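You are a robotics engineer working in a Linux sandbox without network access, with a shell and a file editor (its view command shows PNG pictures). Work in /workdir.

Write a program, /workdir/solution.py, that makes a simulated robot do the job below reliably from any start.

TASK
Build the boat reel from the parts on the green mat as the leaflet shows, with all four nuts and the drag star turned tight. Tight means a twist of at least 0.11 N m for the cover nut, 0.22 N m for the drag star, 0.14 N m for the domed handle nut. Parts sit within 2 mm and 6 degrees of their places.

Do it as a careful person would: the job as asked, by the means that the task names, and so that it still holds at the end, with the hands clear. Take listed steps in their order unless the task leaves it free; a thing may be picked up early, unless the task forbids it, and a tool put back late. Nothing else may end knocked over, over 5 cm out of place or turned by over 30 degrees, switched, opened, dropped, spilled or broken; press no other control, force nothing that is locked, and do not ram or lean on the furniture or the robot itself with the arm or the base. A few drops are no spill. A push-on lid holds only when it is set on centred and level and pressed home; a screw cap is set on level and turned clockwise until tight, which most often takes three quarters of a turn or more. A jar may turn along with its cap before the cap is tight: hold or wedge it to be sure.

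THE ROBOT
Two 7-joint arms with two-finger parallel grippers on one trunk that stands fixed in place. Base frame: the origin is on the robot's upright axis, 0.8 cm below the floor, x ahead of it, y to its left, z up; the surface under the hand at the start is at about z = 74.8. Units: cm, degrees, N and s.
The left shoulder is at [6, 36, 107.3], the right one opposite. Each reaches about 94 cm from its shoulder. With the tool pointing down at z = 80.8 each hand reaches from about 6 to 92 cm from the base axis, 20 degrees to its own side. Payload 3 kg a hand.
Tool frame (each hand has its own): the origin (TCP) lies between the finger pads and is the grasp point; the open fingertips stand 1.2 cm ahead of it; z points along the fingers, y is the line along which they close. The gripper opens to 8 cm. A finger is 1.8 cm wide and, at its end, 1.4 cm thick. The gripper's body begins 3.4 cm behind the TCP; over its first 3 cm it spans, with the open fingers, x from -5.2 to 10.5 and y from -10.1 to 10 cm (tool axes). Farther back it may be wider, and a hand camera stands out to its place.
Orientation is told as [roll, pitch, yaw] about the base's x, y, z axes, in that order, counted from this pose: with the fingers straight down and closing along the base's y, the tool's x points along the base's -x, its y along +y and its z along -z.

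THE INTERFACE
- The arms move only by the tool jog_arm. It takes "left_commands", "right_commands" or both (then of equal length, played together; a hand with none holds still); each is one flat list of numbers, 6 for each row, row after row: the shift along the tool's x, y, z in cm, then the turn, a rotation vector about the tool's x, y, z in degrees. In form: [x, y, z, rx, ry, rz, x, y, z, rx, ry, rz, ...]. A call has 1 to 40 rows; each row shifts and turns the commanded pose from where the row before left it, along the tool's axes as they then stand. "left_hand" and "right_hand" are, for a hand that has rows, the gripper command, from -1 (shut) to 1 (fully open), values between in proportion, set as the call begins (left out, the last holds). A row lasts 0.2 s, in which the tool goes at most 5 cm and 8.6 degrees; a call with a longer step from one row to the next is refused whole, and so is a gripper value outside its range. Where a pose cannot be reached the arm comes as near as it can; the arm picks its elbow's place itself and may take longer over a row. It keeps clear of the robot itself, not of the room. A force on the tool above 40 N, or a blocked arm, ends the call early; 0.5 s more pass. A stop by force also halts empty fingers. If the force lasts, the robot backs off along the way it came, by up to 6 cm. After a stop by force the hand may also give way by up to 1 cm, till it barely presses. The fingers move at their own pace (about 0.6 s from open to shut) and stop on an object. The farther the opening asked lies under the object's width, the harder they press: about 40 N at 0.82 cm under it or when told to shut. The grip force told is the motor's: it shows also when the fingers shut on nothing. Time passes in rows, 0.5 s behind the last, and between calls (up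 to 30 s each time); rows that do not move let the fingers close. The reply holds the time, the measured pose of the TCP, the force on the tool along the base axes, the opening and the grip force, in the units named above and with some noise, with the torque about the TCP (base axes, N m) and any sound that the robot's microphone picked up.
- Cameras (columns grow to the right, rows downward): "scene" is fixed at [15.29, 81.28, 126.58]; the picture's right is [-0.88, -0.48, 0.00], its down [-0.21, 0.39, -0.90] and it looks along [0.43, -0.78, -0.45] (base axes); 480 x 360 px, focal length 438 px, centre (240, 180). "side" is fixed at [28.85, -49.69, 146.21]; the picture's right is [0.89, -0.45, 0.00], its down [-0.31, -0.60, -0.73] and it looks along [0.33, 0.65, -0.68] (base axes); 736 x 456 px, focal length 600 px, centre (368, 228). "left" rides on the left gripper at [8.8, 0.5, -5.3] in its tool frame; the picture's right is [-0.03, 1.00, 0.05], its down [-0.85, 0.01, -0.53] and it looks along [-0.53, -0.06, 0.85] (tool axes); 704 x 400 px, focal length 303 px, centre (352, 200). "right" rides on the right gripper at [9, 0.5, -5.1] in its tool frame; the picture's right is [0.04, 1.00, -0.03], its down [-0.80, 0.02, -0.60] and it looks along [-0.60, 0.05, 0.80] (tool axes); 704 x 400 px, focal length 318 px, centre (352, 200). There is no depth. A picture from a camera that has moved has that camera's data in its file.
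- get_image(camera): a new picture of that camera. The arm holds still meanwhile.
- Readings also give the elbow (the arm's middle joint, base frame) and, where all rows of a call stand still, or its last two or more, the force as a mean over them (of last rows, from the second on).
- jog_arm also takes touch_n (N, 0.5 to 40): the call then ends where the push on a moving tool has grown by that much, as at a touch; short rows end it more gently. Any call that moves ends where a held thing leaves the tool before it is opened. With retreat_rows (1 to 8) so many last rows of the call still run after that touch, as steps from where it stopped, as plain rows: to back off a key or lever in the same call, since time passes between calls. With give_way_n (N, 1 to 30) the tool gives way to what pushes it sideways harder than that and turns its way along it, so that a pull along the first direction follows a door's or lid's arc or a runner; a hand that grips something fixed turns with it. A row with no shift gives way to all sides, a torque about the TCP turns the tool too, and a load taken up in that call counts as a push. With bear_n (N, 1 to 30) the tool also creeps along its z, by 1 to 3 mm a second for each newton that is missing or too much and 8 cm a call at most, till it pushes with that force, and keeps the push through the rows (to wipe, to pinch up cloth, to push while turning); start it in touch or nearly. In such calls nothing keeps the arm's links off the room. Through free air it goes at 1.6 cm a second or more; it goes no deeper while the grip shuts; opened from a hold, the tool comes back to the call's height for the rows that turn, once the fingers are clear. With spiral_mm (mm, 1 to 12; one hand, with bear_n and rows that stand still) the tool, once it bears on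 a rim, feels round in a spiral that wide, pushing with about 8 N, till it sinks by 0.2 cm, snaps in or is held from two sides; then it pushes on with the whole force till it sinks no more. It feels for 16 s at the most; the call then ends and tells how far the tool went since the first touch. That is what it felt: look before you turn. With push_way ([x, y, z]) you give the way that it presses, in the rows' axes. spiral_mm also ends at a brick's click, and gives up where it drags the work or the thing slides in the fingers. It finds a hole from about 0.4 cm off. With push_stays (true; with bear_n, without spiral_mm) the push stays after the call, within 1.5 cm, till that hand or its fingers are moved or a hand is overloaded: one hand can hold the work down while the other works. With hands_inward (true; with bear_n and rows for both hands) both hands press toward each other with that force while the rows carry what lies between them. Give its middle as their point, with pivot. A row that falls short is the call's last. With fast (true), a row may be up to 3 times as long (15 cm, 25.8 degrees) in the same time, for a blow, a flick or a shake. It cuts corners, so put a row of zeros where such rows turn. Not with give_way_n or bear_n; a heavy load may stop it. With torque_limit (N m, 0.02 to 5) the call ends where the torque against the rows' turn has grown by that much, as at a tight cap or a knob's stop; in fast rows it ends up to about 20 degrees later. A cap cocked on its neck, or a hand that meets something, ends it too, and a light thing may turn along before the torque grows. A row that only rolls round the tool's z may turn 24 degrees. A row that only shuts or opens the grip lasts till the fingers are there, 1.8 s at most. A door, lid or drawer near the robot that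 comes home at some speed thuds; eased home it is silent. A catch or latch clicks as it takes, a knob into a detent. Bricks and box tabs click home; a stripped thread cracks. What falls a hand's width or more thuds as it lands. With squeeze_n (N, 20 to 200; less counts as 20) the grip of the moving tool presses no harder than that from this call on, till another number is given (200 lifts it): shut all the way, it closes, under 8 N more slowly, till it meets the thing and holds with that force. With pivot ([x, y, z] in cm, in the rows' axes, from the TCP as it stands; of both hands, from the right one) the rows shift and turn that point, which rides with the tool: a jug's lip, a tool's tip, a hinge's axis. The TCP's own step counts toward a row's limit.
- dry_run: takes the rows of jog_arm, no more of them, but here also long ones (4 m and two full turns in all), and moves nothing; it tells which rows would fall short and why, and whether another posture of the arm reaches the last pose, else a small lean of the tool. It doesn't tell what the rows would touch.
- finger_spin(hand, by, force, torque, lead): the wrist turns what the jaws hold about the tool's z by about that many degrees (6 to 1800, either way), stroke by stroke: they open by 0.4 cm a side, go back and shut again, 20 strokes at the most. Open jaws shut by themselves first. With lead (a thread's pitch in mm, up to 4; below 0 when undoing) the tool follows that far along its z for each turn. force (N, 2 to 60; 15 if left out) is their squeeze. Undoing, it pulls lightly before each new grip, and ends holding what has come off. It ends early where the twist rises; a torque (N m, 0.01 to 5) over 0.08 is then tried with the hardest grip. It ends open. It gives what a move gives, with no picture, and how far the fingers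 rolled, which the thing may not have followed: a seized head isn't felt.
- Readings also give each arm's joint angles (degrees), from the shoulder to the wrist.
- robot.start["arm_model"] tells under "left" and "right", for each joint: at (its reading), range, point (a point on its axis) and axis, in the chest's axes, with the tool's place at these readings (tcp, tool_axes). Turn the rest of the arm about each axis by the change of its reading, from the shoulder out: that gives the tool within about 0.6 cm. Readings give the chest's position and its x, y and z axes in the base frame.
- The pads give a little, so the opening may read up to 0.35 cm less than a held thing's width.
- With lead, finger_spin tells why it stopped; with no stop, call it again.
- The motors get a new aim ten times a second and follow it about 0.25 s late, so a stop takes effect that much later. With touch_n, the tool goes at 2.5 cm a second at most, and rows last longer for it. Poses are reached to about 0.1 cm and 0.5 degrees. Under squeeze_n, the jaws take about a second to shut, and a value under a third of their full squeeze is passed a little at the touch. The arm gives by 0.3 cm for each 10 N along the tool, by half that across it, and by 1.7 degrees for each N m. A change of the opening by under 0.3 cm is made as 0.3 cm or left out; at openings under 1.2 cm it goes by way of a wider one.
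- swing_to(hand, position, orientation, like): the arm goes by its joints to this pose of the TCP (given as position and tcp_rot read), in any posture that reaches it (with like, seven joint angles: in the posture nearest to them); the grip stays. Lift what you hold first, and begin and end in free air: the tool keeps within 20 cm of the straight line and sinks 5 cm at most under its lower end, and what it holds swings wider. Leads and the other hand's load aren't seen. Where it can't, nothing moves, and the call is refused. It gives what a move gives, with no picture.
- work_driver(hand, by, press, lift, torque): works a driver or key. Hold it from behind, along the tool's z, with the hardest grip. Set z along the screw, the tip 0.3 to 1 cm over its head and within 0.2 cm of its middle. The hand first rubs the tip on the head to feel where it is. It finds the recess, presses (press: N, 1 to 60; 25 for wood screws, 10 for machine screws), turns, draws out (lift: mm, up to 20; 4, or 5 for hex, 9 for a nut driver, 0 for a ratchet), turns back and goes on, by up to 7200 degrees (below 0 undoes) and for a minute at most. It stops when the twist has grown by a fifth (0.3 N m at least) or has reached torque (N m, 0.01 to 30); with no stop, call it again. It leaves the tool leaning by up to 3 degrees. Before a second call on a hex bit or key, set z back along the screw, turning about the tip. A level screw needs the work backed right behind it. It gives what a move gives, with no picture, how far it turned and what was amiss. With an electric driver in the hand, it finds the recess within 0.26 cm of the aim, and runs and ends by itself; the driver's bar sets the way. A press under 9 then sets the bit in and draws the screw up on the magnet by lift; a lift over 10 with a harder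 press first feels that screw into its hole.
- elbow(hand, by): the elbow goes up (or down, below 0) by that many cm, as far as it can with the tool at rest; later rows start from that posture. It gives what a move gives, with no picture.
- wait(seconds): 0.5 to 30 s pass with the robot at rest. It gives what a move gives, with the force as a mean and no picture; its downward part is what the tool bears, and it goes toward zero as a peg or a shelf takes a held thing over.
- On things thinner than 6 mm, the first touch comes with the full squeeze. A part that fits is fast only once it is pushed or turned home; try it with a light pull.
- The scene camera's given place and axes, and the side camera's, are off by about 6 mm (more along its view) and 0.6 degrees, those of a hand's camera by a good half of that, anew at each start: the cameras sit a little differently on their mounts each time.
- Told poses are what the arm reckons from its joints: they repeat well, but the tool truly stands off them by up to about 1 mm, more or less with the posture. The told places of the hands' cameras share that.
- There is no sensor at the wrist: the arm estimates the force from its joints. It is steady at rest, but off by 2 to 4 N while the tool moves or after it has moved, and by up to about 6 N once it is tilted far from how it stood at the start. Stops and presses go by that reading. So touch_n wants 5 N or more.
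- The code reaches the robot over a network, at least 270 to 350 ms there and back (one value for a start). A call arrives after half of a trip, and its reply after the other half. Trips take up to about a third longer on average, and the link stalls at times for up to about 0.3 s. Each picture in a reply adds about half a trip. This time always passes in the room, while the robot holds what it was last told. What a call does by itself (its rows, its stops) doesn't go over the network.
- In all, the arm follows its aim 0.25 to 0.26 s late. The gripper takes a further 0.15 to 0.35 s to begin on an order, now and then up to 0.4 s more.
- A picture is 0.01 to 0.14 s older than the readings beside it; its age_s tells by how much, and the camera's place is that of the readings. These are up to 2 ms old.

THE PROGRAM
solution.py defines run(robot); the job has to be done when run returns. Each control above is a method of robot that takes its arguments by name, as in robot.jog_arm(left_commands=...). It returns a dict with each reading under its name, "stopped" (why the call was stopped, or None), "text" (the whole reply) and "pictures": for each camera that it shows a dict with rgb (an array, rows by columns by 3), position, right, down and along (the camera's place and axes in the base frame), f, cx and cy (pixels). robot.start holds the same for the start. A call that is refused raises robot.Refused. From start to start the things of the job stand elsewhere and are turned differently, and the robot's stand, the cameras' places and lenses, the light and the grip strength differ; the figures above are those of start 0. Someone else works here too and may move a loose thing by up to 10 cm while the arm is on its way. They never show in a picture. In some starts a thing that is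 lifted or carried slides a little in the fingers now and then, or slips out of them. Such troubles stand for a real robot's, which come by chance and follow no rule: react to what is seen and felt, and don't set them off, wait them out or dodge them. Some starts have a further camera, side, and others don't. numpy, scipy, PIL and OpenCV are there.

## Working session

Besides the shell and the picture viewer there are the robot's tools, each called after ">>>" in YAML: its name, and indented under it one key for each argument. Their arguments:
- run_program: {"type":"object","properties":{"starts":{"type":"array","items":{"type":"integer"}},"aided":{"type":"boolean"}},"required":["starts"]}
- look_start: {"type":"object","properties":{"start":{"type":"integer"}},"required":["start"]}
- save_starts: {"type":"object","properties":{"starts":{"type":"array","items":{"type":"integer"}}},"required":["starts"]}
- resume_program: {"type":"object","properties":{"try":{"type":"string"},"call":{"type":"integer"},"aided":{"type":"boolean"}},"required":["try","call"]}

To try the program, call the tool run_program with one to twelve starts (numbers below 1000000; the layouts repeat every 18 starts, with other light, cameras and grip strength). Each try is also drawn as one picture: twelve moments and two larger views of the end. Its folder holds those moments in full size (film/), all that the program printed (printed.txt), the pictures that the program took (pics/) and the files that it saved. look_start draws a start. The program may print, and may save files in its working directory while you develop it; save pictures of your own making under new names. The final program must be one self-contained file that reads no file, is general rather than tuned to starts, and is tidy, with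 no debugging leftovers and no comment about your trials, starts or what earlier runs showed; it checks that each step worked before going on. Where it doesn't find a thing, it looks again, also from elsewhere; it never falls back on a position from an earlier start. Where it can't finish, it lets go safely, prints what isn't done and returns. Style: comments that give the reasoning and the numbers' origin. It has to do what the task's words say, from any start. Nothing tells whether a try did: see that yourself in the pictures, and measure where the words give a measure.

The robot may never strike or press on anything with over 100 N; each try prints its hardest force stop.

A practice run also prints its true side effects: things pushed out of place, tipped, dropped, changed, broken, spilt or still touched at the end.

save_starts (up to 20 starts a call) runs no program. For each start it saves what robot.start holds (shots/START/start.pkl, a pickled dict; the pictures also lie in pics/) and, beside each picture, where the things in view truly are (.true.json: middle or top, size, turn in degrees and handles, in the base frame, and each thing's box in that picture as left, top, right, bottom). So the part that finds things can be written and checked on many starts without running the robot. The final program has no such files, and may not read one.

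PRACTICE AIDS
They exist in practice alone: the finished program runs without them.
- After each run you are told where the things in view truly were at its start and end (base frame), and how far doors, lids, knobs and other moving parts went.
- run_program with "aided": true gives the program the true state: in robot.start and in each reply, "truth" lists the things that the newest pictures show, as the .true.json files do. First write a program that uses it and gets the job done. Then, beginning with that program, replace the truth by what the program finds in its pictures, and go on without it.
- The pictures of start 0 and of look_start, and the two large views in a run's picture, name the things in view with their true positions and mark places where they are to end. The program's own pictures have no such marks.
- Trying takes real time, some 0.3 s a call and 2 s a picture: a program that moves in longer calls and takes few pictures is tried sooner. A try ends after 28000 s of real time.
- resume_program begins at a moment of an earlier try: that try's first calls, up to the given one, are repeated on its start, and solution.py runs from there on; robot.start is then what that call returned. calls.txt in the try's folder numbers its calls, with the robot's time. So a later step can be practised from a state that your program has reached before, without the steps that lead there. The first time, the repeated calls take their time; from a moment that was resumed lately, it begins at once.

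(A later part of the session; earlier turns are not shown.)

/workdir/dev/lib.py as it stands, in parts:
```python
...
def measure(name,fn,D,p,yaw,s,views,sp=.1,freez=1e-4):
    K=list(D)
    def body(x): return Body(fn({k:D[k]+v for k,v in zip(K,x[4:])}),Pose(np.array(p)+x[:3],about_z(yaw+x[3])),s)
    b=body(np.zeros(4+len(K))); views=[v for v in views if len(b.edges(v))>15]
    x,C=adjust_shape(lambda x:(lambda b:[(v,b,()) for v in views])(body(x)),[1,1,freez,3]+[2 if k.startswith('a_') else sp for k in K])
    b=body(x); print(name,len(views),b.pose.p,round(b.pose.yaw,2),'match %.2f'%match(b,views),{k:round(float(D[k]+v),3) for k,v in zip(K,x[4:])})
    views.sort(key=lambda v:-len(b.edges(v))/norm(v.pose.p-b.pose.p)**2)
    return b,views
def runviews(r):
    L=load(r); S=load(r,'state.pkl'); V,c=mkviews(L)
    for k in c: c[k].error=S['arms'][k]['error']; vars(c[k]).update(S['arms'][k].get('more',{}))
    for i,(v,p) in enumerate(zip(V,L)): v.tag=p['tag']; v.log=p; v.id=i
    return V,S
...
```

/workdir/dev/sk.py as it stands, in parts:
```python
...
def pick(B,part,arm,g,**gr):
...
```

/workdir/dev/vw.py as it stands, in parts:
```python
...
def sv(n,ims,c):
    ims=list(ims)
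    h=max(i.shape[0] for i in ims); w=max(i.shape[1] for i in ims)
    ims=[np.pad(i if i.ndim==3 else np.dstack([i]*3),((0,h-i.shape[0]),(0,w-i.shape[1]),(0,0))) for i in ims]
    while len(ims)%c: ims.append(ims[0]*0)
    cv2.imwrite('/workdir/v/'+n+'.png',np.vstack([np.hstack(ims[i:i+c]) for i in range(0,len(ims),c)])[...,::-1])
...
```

>>> run_program:
  starts: [14,16,10]
  aided: true

```text
start 14: the program ran to its end; ended at 538 s after 260 calls; force stops 1, the hardest at 98 N; side effects: none; picture: runs/010_start14/film.png
truly, at the start (base frame, cm): red sealed bearing middle [67.5, 11.4, 75.0], turned 107.0 degrees; boat reel spool middle [67.6, -4.6, 78.2], turned -60.0 degrees; gear bridge middle [39.9, 31.7, 78.1], turned 146.0 degrees; pinion gear middle [72.3, 12.1, 75.3], turned 21.0 degrees; dark ratchet wheel middle [73.1, -11.7, 76.6], turned -60.0 degrees; brass drive gear middle [52.8, 15.6, 75.0], turned 145.0 degrees; carbon drag disc middle [66.4, -15.5, 76.6], turned -60.0 degrees; pressure plate middle [74.9, 6.8, 75.0], turned -61.0 degrees; gear cover middle [62.2, 25.3, 76.4], turned 89.0 degrees; white spacer sleeve middle [62.6, 14.8, 75.3], turned -53.0 degrees; twin grip handle middle [47.1, 5.1, 76.0], turned 41.0 degrees; cover nut middle [44.6, -22.1, 75.1], turned -73.0 degrees; cover nut middle [45.0, -3.8, 75.1], turned 12.0 degrees; cover nut middle [50.8, -1.1, 75.1], turned -23.0 degrees; drag star middle [48.5, -10.6, 75.0], turned -136.0 degrees; domed handle nut middle [40.6, -12.7, 75.2], turned -127.0 degrees
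truly, at the end (base frame, cm): red sealed bearing middle [60.0, 5.8, 77.7], turned -33.0 degrees; boat reel spool middle [58.7, 5.5, 81.3], turned -59.0 degrees; gear bridge middle [54.8, 6.1, 87.7], turned -138.0 degrees; pinion gear middle [63.0, 10.8, 75.9], turned -30.0 degrees; dark ratchet wheel middle [55.3, 6.3, 84.7], turned -148.0 degrees; brass drive gear middle [57.1, 7.0, 85.5], turned 85.0 degrees; carbon drag disc middle [58.1, 7.6, 86.0], turned -30.0 degrees; pressure plate middle [74.9, 6.8, 75.0], turned -61.0 degrees; gear cover middle [60.8, 9.5, 84.4], turned -72.0 degrees; white spacer sleeve middle [62.6, 14.8, 75.3], turned -53.0 degrees; twin grip handle middle [47.1, 5.1, 76.0], turned 41.0 degrees; cover nut middle [44.6, -22.1, 75.1], turned -73.0 degrees; cover nut middle [45.0, -3.8, 75.1], turned 12.0 degrees; cover nut middle [50.8, -1.1, 75.1], turned -23.0 degrees; drag star middle [48.5, -10.6, 75.0], turned -136.0 degrees; domed handle nut middle [40.6, -12.7, 75.2], turned -127.0 degrees
  [203]  r {'touch_n': 6} [57.06, 5.21, 87.28] [-0.2, 0.1, 60.2] F [0.2, -1.0, 2.1] T [0.15, 0.09, 0.13] w 2.92 37.4 stopped in row 24 (right hand): TOUCH
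  lowered False foot [-2.61  0.02 12.35] seat [-2.62  0.    9.4 ] [ 0.2 -1.   2.1]
  placed [-2.58  0.45  9.21] -0.02 [([56.9, 5.9, 86.3], -40.0, 10, 85.9)] want [57.    5.11 83.65]
CHECKPOINT 7 209
plan pressure plate right cost 46.84 yaw 90 tilt -30 place yaw 78 clear -0.63 0.23
  truth [([74.9, 6.8, 75.0], -61.0, 0, 74.5)]
  A [74.88  6.69 74.5 ] 0.67
  [213]  r  [74.84, 6.67, 79.13] [0.1, -29.7, 28.9] F [-1.1, -1.1, 1.6] T [0.14, 0.04, 0.02] w 3.01 0.1 stopped in row 4 (right hand): the force on the tool passed its limit at 98 N (the readings are from after the stop); the commanded pose is now the measured one
  B [74.92  6.73 74.42] 0.67
  [215]  r {'touch_n': 6} [74.81, 6.61, 79.01] [0.1, -29.8, 28.9] F [-3.2, -2.0, 2.9] T [-0.02, -0.03, -0.07] w 3.01 0.1 stopped in row 2 (right hand): TOUCH
  C [74.91  6.72 74.44] 0.64 tool err [-0.1  -0.11  2.79]
  D [74.92  6.74 74.44] 0.60 w 0.00 28.5 [-2.9 -0.9  2.5]
  load [2.12 0.02 4.06] want [0.89 0.   1.54]
  held [ 2.08 -0.03  4.09] 0.24
  held6 [ 2.   -0.04  4.16] [ 2.38 -3.23 -1.37] 0.23 [([74.9, 6.8, 75.0], -61.0, 0, 74.5)] [57.02  5.22 90.45]
  frame [-0.01 -0.05  0.  ] 0.16
  frame [-0.05 -0.05  0.02] -0.23
  err [0.06 0.01 5.66]
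  lowered True foot [-2.58  0.11  9.4 ] seat [-2.62  0.    9.6 ] [-0.9 -1.8  2.4]
  placed [-2.69  0.08  9.54] 0.07 [([74.9, 6.8, 75.0], -61.0, 0, 74.5)] want [56.97  5.1  83.85]
CHECKPOINT 8 234
plan gear cover left cost 1.22 yaw 180 tilt 0 place yaw -180 clear 1.50 1.02
  truth [([62.2, 25.3, 76.4], 89.0, 0, 74.5)]
  A [62.22 25.26 74.5 ] 0.78
  B [62.34 25.3  74.34] 0.81
  C [62.34 25.3  74.35] 0.77 tool err [-0.06 -0.05  0.02]
  D [62.42 25.25 74.35] 0.79 w 2.09 38.6 [0.4 0.4 0.5]
  load [-0.12  0.01  3.98] want [0.   0.   3.96]
  held [-0.11  0.    3.98] 0.79
  held6 [-0.08 -0.    3.93] [-0.02 -0.12  0.  ] 0.81 [([59.7, 5.6, 89.4], -82.0, 0, 87.5)] [59.51  5.62 87.34]
  frame [-0.01 -0.01  0.01] -0.02
  frame [-0.04 -0.01 -0.03] -0.15
  err [0.02 0.   3.84]
  [254]  l {'touch_n': 6} [59.6, 5.58, 89.81] [0.7, -0.4, -171.8] F [-0.4, 0.3, 0.9] T [-0.24, 0.06, 0.22] w 2.03 38.1 stopped in row 5 (left hand): TOUCH
  lowered False foot [-0.03 -0.08 11.64] seat [0. 0. 8.] [-0.4  0.3  0.9]
  placed [-0.01  0.01  8.09] 0.02 [([60.8, 9.5, 84.4], -72.0, 52, 77.9)] want [59.45  5.59 82.29]
CHECKPOINT 9 260
518.1658041477203 [260]

start 16: the program ran to its end; ended at 530 s after 252 calls; force stops 0; side effects: none; picture: runs/010_start16/film.png
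truly, at the start (base frame, cm): red sealed bearing middle [52.3, -5.1, 75.3], turned 72.0 degrees; boat reel spool middle [61.1, -15.6, 78.5], turned -98.0 degrees; gear bridge middle [52.5, 25.8, 78.3], turned 89.0 degrees; pinion gear middle [45.8, 6.3, 75.6], turned -21.0 degrees; dark ratchet wheel middle [61.1, -24.4, 76.9], turned -77.0 degrees; brass drive gear middle [54.5, 12.7, 75.3], turned -20.0 degrees; carbon drag disc middle [53.7, -23.3, 76.8], turned -90.0 degrees; pressure plate middle [77.3, 0.6, 75.3], turned -13.0 degrees; gear cover middle [76.0, 25.9, 76.6], turned -21.0 degrees; white spacer sleeve middle [44.0, -23.1, 75.6], turned -2.0 degrees; twin grip handle middle [44.4, -10.7, 76.3], turned -136.0 degrees; cover nut middle [58.0, -5.7, 75.4], turned 17.0 degrees; cover nut middle [68.4, 20.5, 75.4], turned -165.0 degrees; cover nut middle [41.6, -17.7, 75.4], turned -38.0 degrees; drag star middle [51.2, 5.3, 75.3], turned 93.0 degrees; domed handle nut middle [51.0, -1.7, 75.5], turned 58.0 degrees
truly, at the end (base frame, cm): red sealed bearing middle [65.4, 2.8, 77.7], turned 103.0 degrees; boat reel spool middle [65.4, 2.8, 80.9], turned -97.0 degrees; gear bridge middle [65.4, 2.9, 85.6], turned -99.0 degrees; pinion gear middle [65.4, 2.8, 83.3], turned -67.0 degrees; dark ratchet wheel middle [63.0, 3.3, 82.8], turned 32.0 degrees; brass drive gear middle [63.0, 3.3, 83.5], turned -62.0 degrees; carbon drag disc middle [65.1, 0.6, 82.7], turned -60.0 degrees; pressure plate middle [77.3, 0.6, 75.3], turned -13.0 degrees; gear cover middle [65.4, 2.9, 84.4], turned -99.0 degrees; white spacer sleeve middle [44.0, -23.1, 75.6], turned -2.0 degrees; twin grip handle middle [44.4, -10.7, 76.3], turned -136.0 degrees; cover nut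 middle [58.0, -5.7, 75.4], turned 17.0 degrees; cover nut middle [68.4, 20.5, 75.4], turned -165.0 degrees; cover nut middle [41.6, -17.7, 75.4], turned -38.0 degrees; drag star middle [51.2, 5.3, 75.3], turned 93.0 degrees; domed handle nut middle [51.0, -1.7, 75.5], turned 58.0 degrees
0.5)] [62.7   3.23 90.5 ]
  frame [ 0.01 -0.02 -0.03] 0.05
  frame [-0.01 -0.02 -0.02] -0.03
  err [ 0.02 -0.08  5.74]
  [197]  r {'touch_n': 6} [62.87, 3.24, 89.8] [0.4, -0.3, -21.9] F [2.3, 0.6, -0.3] T [0.0, 0.2, 0.11] w 2.86 36.3 stopped in row 7 (right hand): TOUCH
  lowered False foot [-2.55 -0.06 14.9 ] seat [-2.62  0.    9.4 ] [ 2.3  0.6 -0.3]
  placed [-3.08  0.07 10.2 ] 0.38 [([65.1, 0.6, 82.8], -61.0, 176, 82.6)] want [62.87  3.27 83.69]
CHECKPOINT 7 203
plan pressure plate right cost 42.36 yaw 330 tilt -24 place yaw 2 clear -0.46 0.22
  truth [([77.3, 0.6, 75.3], -13.0, 0, 74.8)]
  A [77.19  0.71 74.8 ] 0.84
  B [77.23  0.67 74.74] 0.84
  [209]  r {'touch_n': 6} [77.17, 0.73, 78.01] [-0.2, -23.8, -43.0] F [0.9, 0.7, -0.3] T [-0.11, -0.1, 0.1] w 2.95 0.0 stopped in row 5 (right hand): TOUCH
  C [77.23  0.67 74.73] 0.84 tool err [-0.06  0.06  1.53]
  D [77.2   0.63 74.73] 0.00 w 0.00 28.2 [ 0.8  0.8 -0.4]
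  load [1.26 0.   3.06] want [0.71 0.   1.6 ]
  held [ 1.21 -0.21  3.08] 0.10
  held6 [1.43 0.03 2.82] [-4.12  0.18  1.83] 0.09 [([77.3, 0.6, 75.3], -13.0, 0, 74.8)] [62.82  3.06 90.47]
  frame [-0.01 -0.05 -0.04] 0.09
  frame [-0.03 -0.05  0.01] -0.01
  err [-0.04 -0.04  5.51]
  [220]  r {'touch_n': 6} [62.77, 3.44, 90.4] [0.0, -23.9, -6.8] F [-0.2, -2.2, -0.3] T [0.16, -0.18, 0.23] w 0.0 27.9 stopped in row 19 (right hand): TOUCH
  lowered False foot [-2.59 -0.07 12.97] seat [-2.62  0.    9.6 ] [-0.2 -2.2 -0.3]
  placed [-2.34 -0.05  9.38] 0.21 [([77.3, 0.6, 75.3], -13.0, 0, 74.8)] want [62.85  3.23 83.91]
CHECKPOINT 8 226
plan gear cover left cost 1.50 yaw 0 tilt 0 place yaw 0 clear 1.50 0.85
  truth [([76.0, 25.9, 76.6], -21.0, 0, 74.9)]
  A [75.92 25.94 74.9 ] 0.88
  B [75.92 25.93 74.95] 0.88
  C [75.92 25.93 74.94] 0.88 tool err [0.01 0.01 0.08]
  D [75.91 25.93 74.94] 0.84 w 2.09 35.5 [-0.8 -1.3  2.5]
  load [-0.02  0.    3.99] want [0.  0.  3.9]
  held [-0.03  0.01  3.99] 0.77
  held6 [-0.05  0.    4.01] [ 0.09 -0.15  0.1 ] 0.79 [([65.4, 2.6, 89.3], -99.0, 1, 87.5)] [65.37  2.63 87.64]
  frame [-0.01  0.05  0.01] -0.06
  frame [-0.01  0.05  0.  ] -0.07
  err [-0.03 -0.03  3.74]
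  [246]  l {'touch_n': 6} [65.35, 2.83, 86.69] [0.2, 0.2, -9.5] F [0.6, -0.5, 2.3] T [0.15, -0.1, 0.16] w 1.98 35.9 stopped in row 27 (left hand): TOUCH
  lowered False foot [-0.01  0.04  8.14] seat [0. 0. 8.] [ 0.6 -0.5  2.3]
  placed [-0.09  0.09  8.22] 0.79 [([65.4, 2.9, 84.4], -99.0, 0, 82.6)] want [65.36  2.86 82.59]
CHECKPOINT 9 252
498.6455738544464 [252]

start 10: the program ran to its end; ended at 534 s after 253 calls; force stops 0; side effects: none; picture: runs/010_start10/film.png
truly, at the start (base frame, cm): red sealed bearing middle [62.7, 22.9, 73.8], turned -54.0 degrees; boat reel spool middle [68.1, -8.9, 77.1], turned -91.0 degrees; gear bridge middle [47.5, 37.3, 76.9], turned 102.0 degrees; pinion gear middle [42.2, 24.0, 74.0], turned -126.0 degrees; dark ratchet wheel middle [69.4, -18.0, 75.5], turned -91.0 degrees; brass drive gear middle [62.4, -0.1, 73.8], turned -101.0 degrees; carbon drag disc middle [61.5, -17.8, 75.4], turned -91.0 degrees; pressure plate middle [41.4, -16.4, 73.7], turned 83.0 degrees; gear cover middle [65.5, 37.1, 75.2], turned 55.0 degrees; white spacer sleeve middle [72.3, 11.1, 74.1], turned 136.0 degrees; twin grip handle middle [55.3, 19.7, 74.8], turned 81.0 degrees; cover nut middle [40.2, -1.1, 73.9], turned -94.0 degrees; cover nut middle [46.5, -9.5, 73.9], turned 142.0 degrees; cover nut middle [52.5, 6.3, 73.9], turned 2.0 degrees; drag star middle [49.2, -1.5, 73.8], turned 75.0 degrees; domed handle nut middle [77.0, -10.4, 74.0], turned -99.0 degrees
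truly, at the end (base frame, cm): red sealed bearing middle [60.5, 8.1, 76.2], turned -71.0 degrees; boat reel spool middle [60.5, 8.1, 79.5], turned -101.0 degrees; gear bridge middle [60.5, 8.1, 84.5], turned -93.0 degrees; pinion gear middle [60.6, 8.2, 82.1], turned 140.0 degrees; brass drive gear middle [59.5, 6.0, 82.6], turned -59.0 degrees; carbon drag disc middle [57.9, 8.3, 83.2], turned -72.0 degrees; pressure plate middle [41.3, -15.9, 73.7], turned 82.0 degrees; gear cover middle [60.4, 8.1, 83.4], turned -93.0 degrees; white spacer sleeve middle [72.3, 11.1, 74.1], turned 136.0 degrees; twin grip handle middle [55.3, 19.7, 74.8], turned 81.0 degrees; cover nut middle [40.2, -1.1, 73.9], turned -94.0 degrees; cover nut middle [46.5, -9.5, 73.9], turned 142.0 degrees; cover nut middle [52.5, 6.3, 73.9], turned 2.0 degrees; drag star middle [49.2, -1.5, 73.8], turned 75.0 degrees; domed handle nut middle [77.0, -10.4, 74.0], turned -99.0 degrees; boat reel parts board middle [65.3, -12.8, 74.5], turned -91.0 degrees
   8.1  89.66]
  frame [0.03 0.07 0.05] 0.13
  frame [0.03 0.06 0.05] 0.17
  err [-0.03  0.05  5.94]
  [198]  r {'touch_n': 6} [57.89, 8.26, 87.62] [0.3, 0.3, 54.4] F [-0.7, -0.2, 2.1] T [0.07, -0.2, -0.1] w 2.96 44.5 stopped in row 16 (right hand): TOUCH
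  lowered False foot [-2.63  0.11 13.61] seat [-2.62  0.    9.4 ] [-0.7 -0.2  2.1]
  placed [-2.55 -0.1   9.47] 0.28 [([57.9, 8.3, 83.1], -72.0, 22, 82.3)] want [57.93  8.21 82.59]
CHECKPOINT 7 204
plan pressure plate right cost 7.86 yaw 20 tilt -30 place yaw 138 clear 1.50 0.23
  truth [([41.4, -16.4, 73.7], 83.0, 0, 73.3)]
  A [ 41.4  -16.48  73.3 ] 0.83
  B [ 41.39 -16.47  73.28] 0.76
  [210]  r {'touch_n': 6} [41.4, -16.51, 75.54] [-0.3, -29.8, 103.1] F [-0.9, 0.3, 1.5] T [-0.09, -0.13, -0.16] w 2.96 0.0 stopped in row 8 (right hand): TOUCH
  C [ 41.39 -16.46  73.28] 0.69 tool err [ 0.01 -0.05  0.48]
  D [ 41.39 -16.14  73.28] 0.71 w 0.00 34.1 [1.  0.3 1.8]
  load [ 0.79 -0.03  2.23] want [0.89 0.   1.55]
  held [0.3  0.12 2.51] 0.18
  held6 [0.56 0.14 2.2 ] [ 2.28  3.55 -1.33] 0.41 [([41.3, -15.9, 73.7], 82.0, 0, 73.3)] [57.39  8.42 89.64]
  frame [ 0.    0.06 -0.02] -0.31
  frame [0.   0.05 0.01] -0.17
  err [0.07 0.   5.79]
  [221]  r {'touch_n': 6} [58.77, 7.57, 88.98] [0.1, -30.1, 134.4] F [0.4, -1.5, -0.1] T [0.29, 0.07, -0.17] w 0.0 33.6 stopped in row 16 (right hand): TOUCH
  lowered False foot [-2.53  0.04 13.53] seat [-2.62  0.    9.6 ] [ 0.4 -1.5 -0.1]
  placed [-2.56  0.02  9.61] 0.18 [([41.3, -15.9, 73.7], 82.0, 0, 73.3)] want [57.9   8.21 82.76]
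CHECKPOINT 8 227
plan gear cover left cost 1.18 yaw 180 tilt 0 place yaw -180 clear 1.50 1.06
  truth [([65.5, 37.1, 75.2], 55.0, 0, 73.3)]
  A [65.5  37.06 73.3 ] 0.77
  B [65.41 37.14 73.44] 0.79
  C [65.41 37.15 73.43] 0.76 tool err [0.03 0.06 0.03]
  D [65.42 37.22 73.43] 0.70 w 2.10 44.3 [ 0.4 -0.1  2.4]
  load [-0.01  0.    4.07] want [0.   0.   4.03]
  held [-0.05 -0.01  4.07] 0.16
  held6 [-0.05 -0.    4.12] [-0.17  0.26  0.14] 0.18 [([60.3, 8.1, 87.6], -93.0, 0, 85.7)] [60.34  8.09 86.42]
  frame [-0.07  0.06 -0.12] -0.29
  frame [-0.08  0.05 -0.1 ] -0.29
  err [0.04 0.05 3.9 ]
  [247]  l {'touch_n': 6} [60.55, 8.13, 86.22] [0.0, 0.2, 176.4] F [-0.4, -0.5, 2.3] T [0.04, -0.23, -0.04] w 2.05 43.8 stopped in row 23 (left hand): TOUCH
  lowered False foot [0.03 0.05 8.89] seat [0. 0. 8.] [-0.4 -0.5  2.3]
  placed [-0.12  0.09  8.25] 0.76 [([60.4, 8.1, 83.4], -93.0, 2, 81.3)] want [60.4   8.14 81.18]
CHECKPOINT 9 253
494.7488212585449 [253]
```

```bash
cd /workdir; for s in 14; do cut -c1-200 runs/010_start$s/printed.txt | grep -v "^  [AB] \|truth\|held6"; done
```

```text
right [ 0.02  0.06  0.66  0.08 -0.1  -0.21] [59.54  5.48 74.52] 7.69129145892553 0.9693197819230903 20.02168607711792 [18]
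left [-0.01  0.06  0.09 -0.01 -0.07  0.13] [59.49  5.59 74.56] 7.870676033065833 0.9689348653871852 37.9479296207428 [35]
CHECKPOINT 0 35
plan bearing left cost 33.37 yaw 280 tilt 12 place yaw -132 clear 0.18 -0.03
  C [67.55 11.39 74.5 ] 0.90 tool err [0.08 0.02 0.  ]
  D [67.54 11.4  74.5 ] 0.78 w 2.02 37.7 [ 0.7 -0.8 -0.7]
  load [-0.3  -0.01  1.83] want [-0.38  0.    1.78]
  [48]  l  [59.54, 5.54, 89.76] [0.0, 12.3, -124.8] F [-0.5, 1.3, 0.9] T [-0.2, 0.04, 0.05] w 0.0 26.2 heard: thud | stopped in row 25 (left hand): the held thing left the tool; the commanded pose is 
  [51]  l {'touch_n': 8} [59.42, 5.46, 81.96] [0.3, 12.1, -124.7] F [-0.7, 1.2, 1.2] T [-0.03, 0.13, 0.12] w 0.0 26.3 stopped in row 9 (left hand): TOUCH
  held [-0.3  -0.01  1.83] 0.00
  frame [ 0.01 -0.02 -0.01] -0.07
  frame [-0.02 -0.03  0.02] 0.05
  [53]  l {'touch_n': 6} [59.43, 5.44, 81.96] [0.3, 12.1, -124.7] F [-0.9, 1.5, -0.3] T [0.0, 0.15, 0.13] w 0.0 26.7 stopped in row 2 (left hand): TOUCH
  err [ 0.   -0.04  3.3 ]
  [54]  l {'touch_n': 6} [59.42, 5.47, 81.96] [0.5, 12.0, -124.8] F [-0.1, 1.8, -0.5] T [0.0, 0.2, 0.18] w 0.0 26.5 stopped in row 3 (left hand): TOUCH
  lowered False foot [-0.02 -0.05  5.72] seat [0.  0.  2.3] [-0.1  1.8 -0.5]
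  placed [-0.04  0.01  2.31] 0.23 [([60.2, 6.1, 77.7], -35.0, 180, 77.2)] want [59.47  5.56 76.81]
CHECKPOINT 1 60
plan spool left cost 0.35 yaw 10 tilt 0 place yaw -58 clear 1.33 0.95
  C [67.64 -4.68 74.57] 0.71 tool err [ 0.    0.05 -0.  ]
  D [67.71 -4.69 74.56] 0.76 w 0.97 37.9 [-0.3  0.5  0. ]
  load [-0.09  0.02  6.31] want [0.   0.   6.34]
  held [-0.09  0.02  6.31] 0.77
  frame [-0.02  0.01  0.02] 0.00
  frame [-0.02 -0.02  0.01] 0.01
  err [-0.01  0.03  1.21]
  [78]  l {'touch_n': 6} [59.39, 5.6, 84.29] [-0.4, 0.3, -49.6] F [-1.3, -1.3, 0.5] T [0.05, 0.06, 0.13] w 0.94 38.4 stopped in row 5 (left hand): TOUCH
  lowered False foot [-0.09 -0.04  3.54] seat [0.  0.  2.5] [-1.3 -1.3  0.5]
  placed [-0.14 -0.03  2.55] 0.27 [([58.7, 5.6, 81.3], -59.0, 4, 77.5)] want [59.47  5.57 76.99]
CHECKPOINT 2 84
plan bridge right cost 1.02 yaw 90 tilt 0 place yaw 90 clear 1.50 1.50
  C [40.13 31.58 74.37] 0.85 tool err [ 0.03  0.02 -0.01]
  D [40.13 31.58 74.37] 0.87 w 0.95 37.8 [-0.8 -0.4  1.7]
  load [-0.04 -2.58  5.1 ] want [-0.   -2.54  5.08]
  held [-0.02 -2.58  5.1 ] 0.82
  frame [-0.02 -0.1   0.03] 0.05
  frame [-0.01 -0.05  0.02] 0.12
  err [ 0.03 -0.05  4.16]
  [104]  r {'touch_n': 6} [57.02, 5.05, 90.66] [0.0, 0.1, 97.8] F [-0.1, -1.0, 2.2] T [-0.03, -0.01, -0.07] w 0.92 38.2 stopped in row 7 (right hand): TOUCH
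  lowered False foot [ 0.03 -0.08 11.38] seat [0.  0.  7.6] [-0.1 -1.   2.2]
  placed [-0.12 -0.09  7.65] 0.19 [([59.4, 5.3, 89.3], -82.0, 0, 85.7)] want [59.53  5.43 81.9 ]
CHECKPOINT 3 110
plan ratchet wheel right cost 30.65 yaw 100 tilt 0 place yaw -12 clear 1.50 -0.23
  C [ 73.07 -11.82  76.48] 0.56 tool err [ 0.09  0.01 -0.09]
  D [ 73.08 -11.8   76.48] 0.65 w 2.62 38.3 [-2.  -1.2  0. ]
  load [0.05 0.01 0.74] want [0.   0.   0.81]
  held [ 0.05 -0.01  0.74] 0.51
  frame [-0.02  0.    0.01] 0.00
  frame [-0.02  0.01 -0.03] 0.08
  [127]  r {'touch_n': 6} [57.13, 5.1, 91.02] [0.1, 0.6, -6.1] F [-1.1, -1.2, -0.1] T [0.07, -0.14, 0.0] w 2.54 38.6 stopped in row 3 (right hand): TOUCH
  err [ 0.08 -0.05  8.03]
  [128]  r {'touch_n': 6} [57.02, 5.21, 87.05] [-0.6, 0.1, -7.1] F [-0.3, 0.7, 2.6] T [-0.06, 0.01, 0.04] w 2.54 38.1 stopped in row 31 (right hand): TOUCH
  lowered False foot [-2.67  0.07 12.16] seat [-2.62  0.    8.  ] [-0.3  0.7  2.6]
  placed [-2.68  0.02  7.86] -0.01 [([57.4, 5.5, 85.4], -110.0, 17, 84.6)] want [57.    5.14 82.25]
CHECKPOINT 4 134
plan pinion left cost 5.63 yaw 330 tilt 0 place yaw -12 clear 0.82 0.21
  C [72.34 12.08 74.54] 0.53 tool err [ 0.04  0.03 -0.03]
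  D [72.34 12.11 74.54] 0.61 w 1.44 38.2 [-0.4  0.7 -0.1]
  load [ 0.08 -0.    1.85] want [0.   0.   1.88]
  [150]  l {'touch_n': 8} [59.22, 5.61, 87.69] [0.2, -0.1, -5.0] F [-0.1, -0.6, 0.2] T [0.0, 0.16, 0.11] w 1.4 37.5 stopped in row 4 (left hand): TOUCH
  held [0.07 0.   1.85] 0.51
  frame [-0.01 -0.01 -0.02] 0.04
  frame [-0.02 -0.03  0.02] -0.17
  [152]  l {'touch_n': 6} [59.29, 5.6, 87.51] [0.2, -0.1, -4.9] F [0.1, 0.9, 1.9] T [-0.05, 0.11, 0.11] w 1.4 37.9 stopped in row 3 (left hand): TOUCH
  err [-0.24  0.04  3.33]
  [153]  l {'touch_n': 6} [59.28, 5.56, 87.51] [0.2, -0.1, -5.0] F [0.1, -0.2, 1.8] T [0.03, 0.13, 0.12] w 1.4 38.1 stopped in row 4 (left hand): TOUCH
  lowered False foot [-0.28  0.02 11.46] seat [0. 0. 8.] [ 0.1 -0.2  1.8]
  placed [-0.45 -0.1   8.49] 0.16 [([58.2, 8.8, 85.3], 8.0, 16, 84.3)] want [59.46  5.57 82.33]
CHECKPOINT 5 159
plan drive gear left cost 7.72 yaw 130 tilt -30 place yaw -132 clear 1.50 0.24
  C [52.82 15.62 74.53] 0.69 tool err [ 0.04 -0.1   0.02]
  D [52.91 15.39 74.53] 0.65 w 3.40 38.0 [-0.6  0.8 -0.1]
  load [0.79 0.07 1.63] want [0.89 0.   1.54]
  held [ 0.44 -0.01  1.82] 0.48
  frame [-0.03 -0.02  0.01] -0.16
  frame [-0.01 -0.04  0.04] 0.44
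  err [0.08 0.02 6.76]
  [178]  l {'touch_n': 6} [57.34, 5.56, 87.51] [-0.1, -29.7, -124.2] F [-0.1, -0.5, -0.6] T [0.09, -0.1, 0.15] w 3.29 38.7 stopped in row 29 (left hand): TOUCH
  lowered False foot [-2.57 -0.12 11.51] seat [-2.62  0.    8.4 ] [-0.1 -0.5 -0.6]
  placed [-2.5   0.08  8.61] 0.06 [([56.9, 5.7, 85.8], 93.0, 9, 85.0)] want [56.96  5.18 82.74]
CHECKPOINT 6 184
plan drag disc right cost 31.28 yaw 100 tilt 0 place yaw 52 clear 1.50 -0.25
  C [ 66.38 -15.63  76.43] 0.76 tool err [-0.01  0.03 -0.04]
  D [ 66.31 -15.58  76.43] 0.51 w 3.01 38.0 [-1.4  0.1  1.6]
  load [ 0.04 -0.    0.78] want [0.   0.   0.81]
  held [0.06 0.   0.78] 0.82
  frame [-0.03 -0.06  0.01] 0.13
  frame [-0.02 -0.03  0.02] 0.12
  err [-0.02  0.06  5.86]
  [203]  r {'touch_n': 6} [57.06, 5.21, 87.28] [-0.2, 0.1, 60.2] F [0.2, -1.0, 2.1] T [0.15, 0.09, 0.13] w 2.92 37.4 stopped in row 24 (right hand): TOUCH
  lowered False foot [-2.61  0.02 12.35] seat [-2.62  0.    9.4 ] [ 0.2 -1.   2.1]
  placed [-2.58  0.45  9.21] -0.02 [([56.9, 5.9, 86.3], -40.0, 10, 85.9)] want [57.    5.11 83.65]
CHECKPOINT 7 209
plan pressure plate right cost 46.84 yaw 90 tilt -30 place yaw 78 clear -0.63 0.23
  [213]  r  [74.84, 6.67, 79.13] [0.1, -29.7, 28.9] F [-1.1, -1.1, 1.6] T [0.14, 0.04, 0.02] w 3.01 0.1 stopped in row 4 (right hand): the force on the tool passed its limit at 98 N (the readings are 
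  [215]  r {'touch_n': 6} [74.81, 6.61, 79.01] [0.1, -29.8, 28.9] F [-3.2, -2.0, 2.9] T [-0.02, -0.03, -0.07] w 3.01 0.1 stopped in row 2 (right hand): TOUCH
  C [74.91  6.72 74.44] 0.64 tool err [-0.1  -0.11  2.79]
  D [74.92  6.74 74.44] 0.60 w 0.00 28.5 [-2.9 -0.9  2.5]
  load [2.12 0.02 4.06] want [0.89 0.   1.54]
  held [ 2.08 -0.03  4.09] 0.24
  frame [-0.01 -0.05  0.  ] 0.16
  frame [-0.05 -0.05  0.02] -0.23
  err [0.06 0.01 5.66]
  lowered True foot [-2.58  0.11  9.4 ] seat [-2.62  0.    9.6 ] [-0.9 -1.8  2.4]
  placed [-2.69  0.08  9.54] 0.07 [([74.9, 6.8, 75.0], -61.0, 0, 74.5)] want [56.97  5.1  83.85]
CHECKPOINT 8 234
plan gear cover left cost 1.22 yaw 180 tilt 0 place yaw -180 clear 1.50 1.02
  C [62.34 25.3  74.35] 0.77 tool err [-0.06 -0.05  0.02]
  D [62.42 25.25 74.35] 0.79 w 2.09 38.6 [0.4 0.4 0.5]
  load [-0.12  0.01  3.98] want [0.   0.   3.96]
  held [-0.11  0.    3.98] 0.79
  frame [-0.01 -0.01  0.01] -0.02
  frame [-0.04 -0.01 -0.03] -0.15
  err [0.02 0.   3.84]
  [254]  l {'touch_n': 6} [59.6, 5.58, 89.81] [0.7, -0.4, -171.8] F [-0.4, 0.3, 0.9] T [-0.24, 0.06, 0.22] w 2.03 38.1 stopped in row 5 (left hand): TOUCH
  lowered False foot [-0.03 -0.08 11.64] seat [0. 0. 8.] [-0.4  0.3  0.9]
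  placed [-0.01  0.01  8.09] 0.02 [([60.8, 9.5, 84.4], -72.0, 52, 77.9)] want [59.45  5.59 82.29]
CHECKPOINT 9 260
518.1658041477203 [260]
```

```bash
cd /workdir; for s in 16 10; do cut -c1-170 runs/010_start$s/printed.txt | grep  "^right\|^left\|plan\|  [CD] \|held \|lowered\|placed\|heard" | head -45; done
```

```text
right [-0.25  0.14  0.66  0.37  0.16 -0.43] [65.33  2.88 74.81] -9.284965360303863 0.9474339077909523 20.26192617416382 [18]
left [-0.28  0.13 -0.38 -0.24  0.12 -0.19] [65.38  2.81 75.01] -9.447242087121023 0.9447314811022256 39.15947127342224 [34]
plan bearing left cost 26.32 yaw 190 tilt 0 place yaw -58 clear 1.33 0.05
  C [52.36 -4.98 75.04] 0.94 tool err [-0.08 -0.02 -0.05]
  D [52.36 -4.95 75.04] 0.89 w 2.03 36.0 [-0.7 -1.   1.7]
  held [0.04 0.01 1.62] 0.62
  lowered False foot [0.   0.13 2.65] seat [0.  0.  2.3] [-0.1 -0.4  0.8]
  placed [ 0.18 -0.27  2.  ] 0.65 [([65.4, 2.8, 77.8], 103.0, 0, 77.3)] want [65.4   2.88 77.22]
plan spool left cost 0.49 yaw 30 tilt 0 place yaw -58 clear 1.50 0.91
  C [ 61.06 -15.59  75.15] 0.76 tool err [-0.03  0.02 -0.02]
  D [ 61.08 -15.59  75.15] 0.78 w 0.90 36.3 [-0.2  0.5  1.2]
  held [-0.07 -0.    6.24] 0.74
  lowered False foot [-0.02  0.08  2.71] seat [0.  0.  2.5] [ 0.1 -1.   0.9]
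  placed [0.01 0.1  2.84] 0.77 [([65.4, 2.8, 80.9], -97.0, 0, 77.5)] want [65.37  2.87 77.41]
plan bridge left cost 0.57 yaw 240 tilt 0 place yaw -120 clear 1.50 1.50
  C [52.42 25.82 74.97] 0.88 tool err [ 0.02 -0.04 -0.04]
  D [52.41 25.83 74.97] 0.92 w 0.94 36.6 [1.6 0.6 1.5]
  held [1.2  2.16 4.97] 0.88
  lowered False foot [0.01 0.01 7.77] seat [0.  0.  7.6] [-0.4  0.6  0.8]
  placed [0.05 0.07 7.87] 0.84 [([65.4, 2.9, 85.7], -99.0, 0, 82.2)] want [65.41  2.86 82.2 ]
plan ratchet wheel right cost 31.03 yaw 110 tilt 0 place yaw 152 clear 1.50 -0.22
  C [ 61.05 -24.4   76.71] 0.64 tool err [-0.02  0.01 -0.  ]
  D [ 61.08 -24.41  76.71] 0.70 w 2.63 36.3 [-0.2  0.3  1.4]
  held [-0.04 -0.    0.81] 0.72
  lowered False foot [-2.55  0.11 13.68] seat [-2.62  0.    8.  ] [ 1.6 -1.   0.3]
  placed [-2.47  0.1   8.29] 0.31 [([63.0, 3.3, 82.8], 32.0, 4, 82.5)] want [62.93  3.36 82.5 ]
plan pinion right cost 4.44 yaw 50 tilt 6 place yaw -8 clear 1.50 0.29
  C [45.76  6.38 74.8 ] 0.53 tool err [-0.02 -0.01  0.07]
  D [45.78  6.35 74.8 ] 0.52 w 1.37 35.1 [0.1 0.4 1.3]
  held [-0.27  0.    2.03] 0.20
  lowered False foot [0.01 0.04 8.24] seat [0. 0. 8.] [ 1.3 -1.   0.9]
  placed [-0.05 -0.04  7.94] 0.04 [([65.4, 2.8, 83.4], -67.0, 0, 82.7)] want [65.34  2.85 82.38]
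plan drive gear right cost 27.76 yaw 100 tilt 0 place yaw 48 clear 1.47 -0.06
  C [54.44 12.78 74.81] 0.50 tool err [-0.03 -0.01 -0.02]
  D [54.45 12.77 74.81] 0.54 w 3.41 35.3 [0.1 0.6 0.6]
  held [-0.02 -0.    1.45] 0.39
  lowered False foot [-2.55  0.07  9.94] seat [-2.62  0.    8.4 ] [ 0.9 -2.3  1.2]
  placed [-2.68 -0.02  8.51] 0.41 [([62.9, 3.3, 83.4], -62.0, 4, 82.7)] want [62.92  3.26 82.75]
plan drag disc right cost 30.57 yaw 120 tilt 0 place yaw -12 clear 1.50 -0.23
  C [ 53.63 -23.35  76.71] 0.79 tool err [ 0.02 -0.06  0.03]
  D [ 53.69 -23.32  76.71] 0.63 w 3.02 36.3 [-0.5 -1.2  1.5]
  held [-0.06 -0.    0.87] 0.75
  lowered False foot [-2.55 -0.06 14.9 ] seat [-2.62  0.    9.4 ] [ 2.3  0.6 -0.3]
  placed [-3.08  0.07 10.2 ] 0.38 [([65.1, 0.6, 82.8], -61.0, 176, 82.6)] want [62.87  3.27 83.69]
plan pressure plate right cost 42.36 yaw 330 tilt -24 place yaw 2 clear -0.46 0.22
right [ 0.15 -0.12  0.03 -0.21 -0.29 -0.11] [60.5   8.02 73.21] -3.037044759471499 0.9938350599060264 20.32886505126953 [18]
left [-0.3   0.1   0.54 -0.1  -0.06 -0.15] [60.48  8.09 73.33] -2.9805639423388577 0.9927235128295737 37.71841335296631 [34]
plan bearing left cost 26.18 yaw 10 tilt 0 place yaw -58 clear 1.50 0.05
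  C [62.63 22.9  73.3 ] 0.90 tool err [-0.04  0.01  0.07]
  D [62.58 22.91 73.3 ] 0.87 w 2.02 44.0 [-0.1 -0.7  2.6]
  held [-0.05 -0.02  1.71] 0.56
  lowered False foot [-0.07  0.05  2.66] seat [0.  0.  2.3] [-0.1 -0.8  3.5]
  placed [-0.05  0.01  2.55] 0.80 [([60.5, 8.1, 76.4], -71.0, 0, 75.9)] want [60.43  8.09 75.62]
plan spool left cost 0.31 yaw 40 tilt 0 place yaw -58 clear 1.50 1.00
  C [68.01 -8.75 73.67] 0.68 tool err [ 0.06 -0.05  0.08]
  D [67.98 -8.75 73.67] 0.67 w 0.92 44.2 [-0.2 -0.4  4.2]
  held [0.09 0.01 6.52] 0.66
  lowered False foot [ 0.06 -0.05  3.6 ] seat [0.  0.  2.5] [-1.3 -0.9  3.5]
  placed [-0.    0.    2.61] 0.66 [([60.6, 8.0, 79.5], -101.0, 2, 75.7)] want [60.39  8.1  75.8 ]
plan bridge left cost 0.55 yaw 240 tilt 0 place yaw -120 clear 1.50 1.50
  C [47.46 37.16 73.55] 0.79 tool err [ 0.04 -0.02  0.  ]
  D [47.49 37.15 73.55] 0.80 w 0.92 43.9 [ 0.  -0.4  2.8]
  held [1.28 2.24 5.23] 0.85
  lowered False foot [-0.03  0.05  9.98] seat [0.  0.  7.6] [ 1.3 -1.5  0.7]
  placed [-0.06  0.02  7.69] 0.79 [([60.5, 8.1, 84.5], -93.0, 0, 80.9)] want [60.39  8.13 80.91]
plan ratchet wheel right cost 31.02 yaw 120 tilt 0 place yaw 62 clear 1.50 -0.24
  C [ 69.36 -18.02  75.25] 0.59 tool err [0.05 0.05 0.01]
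  D [ 69.35 -17.99  75.25] 0.60 w 2.60 43.9 [-2.  -0.1  0.5]
  held [0.02 0.   0.83] 0.63
  lowered False foot [-2.6   0.1  10.72] seat [-2.62  0.    8.  ] [-1.3 -0.3 -0.1]
  placed [-2.64  0.05  8.19] 0.40 [([57.9, 8.3, 81.6], -57.0, 0, 81.4)] want [57.92  8.23 81.19]
plan pinion right cost 3.98 yaw 200 tilt 0 place yaw -18 clear 1.50 0.27
  C [42.25 23.96 73.28] 0.61 tool err [ 0.05 -0.01 -0.11]
  D [42.28 23.94 73.28] 0.60 w 1.45 44.2 [-1.8 -3.  -0.3]
  held [0.01 0.01 1.82] 0.51
  lowered False foot [0.01 0.1  8.18] seat [0. 0. 8.] [-1.9 -0.9 -0.2]
  placed [ 0.13 -0.01  8.03] 0.09 [([60.5, 8.1, 82.1], 140.0, 0, 81.4)] want [60.47  8.05 81.19]
plan drive gear right cost 7.92 yaw 190 tilt -30 place yaw 132 clear 0.88 0.26
  C [62.41 -0.23 73.28] 0.53 tool err [ 0.    0.08 -0.  ]
  D [61.92  3.86 73.28] 0.75 w 3.40 43.8 [-1.9 -1.1  1.2]
  held [-1.26  0.89  2.83] 0.34
  lowered False foot [-2.67  0.25  9.87] seat [-2.62  0.    8.4 ] [-1.1  1.4  0.9]
  placed [-2.65 -0.02  8.4 ] 0.09 [([59.5, 6.0, 82.6], -59.0, 27, 81.0)] want [57.9   8.19 81.63]
plan drag disc right cost 30.79 yaw 130 tilt 0 place yaw 58 clear 1.50 -0.25
  C [ 61.43 -17.95  75.26] 0.79 tool err [ 0.03 -0.06  0.14]
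  D [ 61.46 -17.96  75.26] 0.55 w 2.98 43.9 [-0.3 -0.5  2.2]
  held [-0.01 -0.    0.89] 0.70
  lowered False foot [-2.63  0.11 13.61] seat [-2.62  0.    9.4 ] [-0.7 -0.2  2.1]
  placed [-2.55 -0.1   9.47] 0.28 [([57.9, 8.3, 83.1], -72.0, 22, 82.3)] want [57.93  8.21 82.59]
plan pressure plate right cost 7.86 yaw 20 tilt -30 place yaw 138 clear 1.50 0.23
```

```bash
cd /workdir/dev; cat > sheet.py <<'E'
from lib import *
import sys
def sheet(r,pick,name='a',cols=6,k=.66):
    V,S=runviews(r); ims=[]
    for v in V:
        if pick(v):
            im=cv2.resize(v.rgb[:,132:572],None,fx=k,fy=k,interpolation=cv2.INTER_AREA); im=(255*(im/255.)**.8).astype('u1'); cv2.putText(im,f'{v.id} {v.tag}',(2,14),0,.5,(255,0,0),1); ims.append(im)
    sv(name,ims,cols)
if __name__=='__main__':
    sheet(eval(sys.argv[1]),eval('lambda v:'+sys.argv[2]),**eval('dict('+(sys.argv[3] if len(sys.argv)>3 else '')+')'))
E
python3 sheet.py "(10,16)" "v.id>=10 and (v.id-10)%9 in (5,6,7) and 'plate' not in v.tag"
```

```text
(no output)
```

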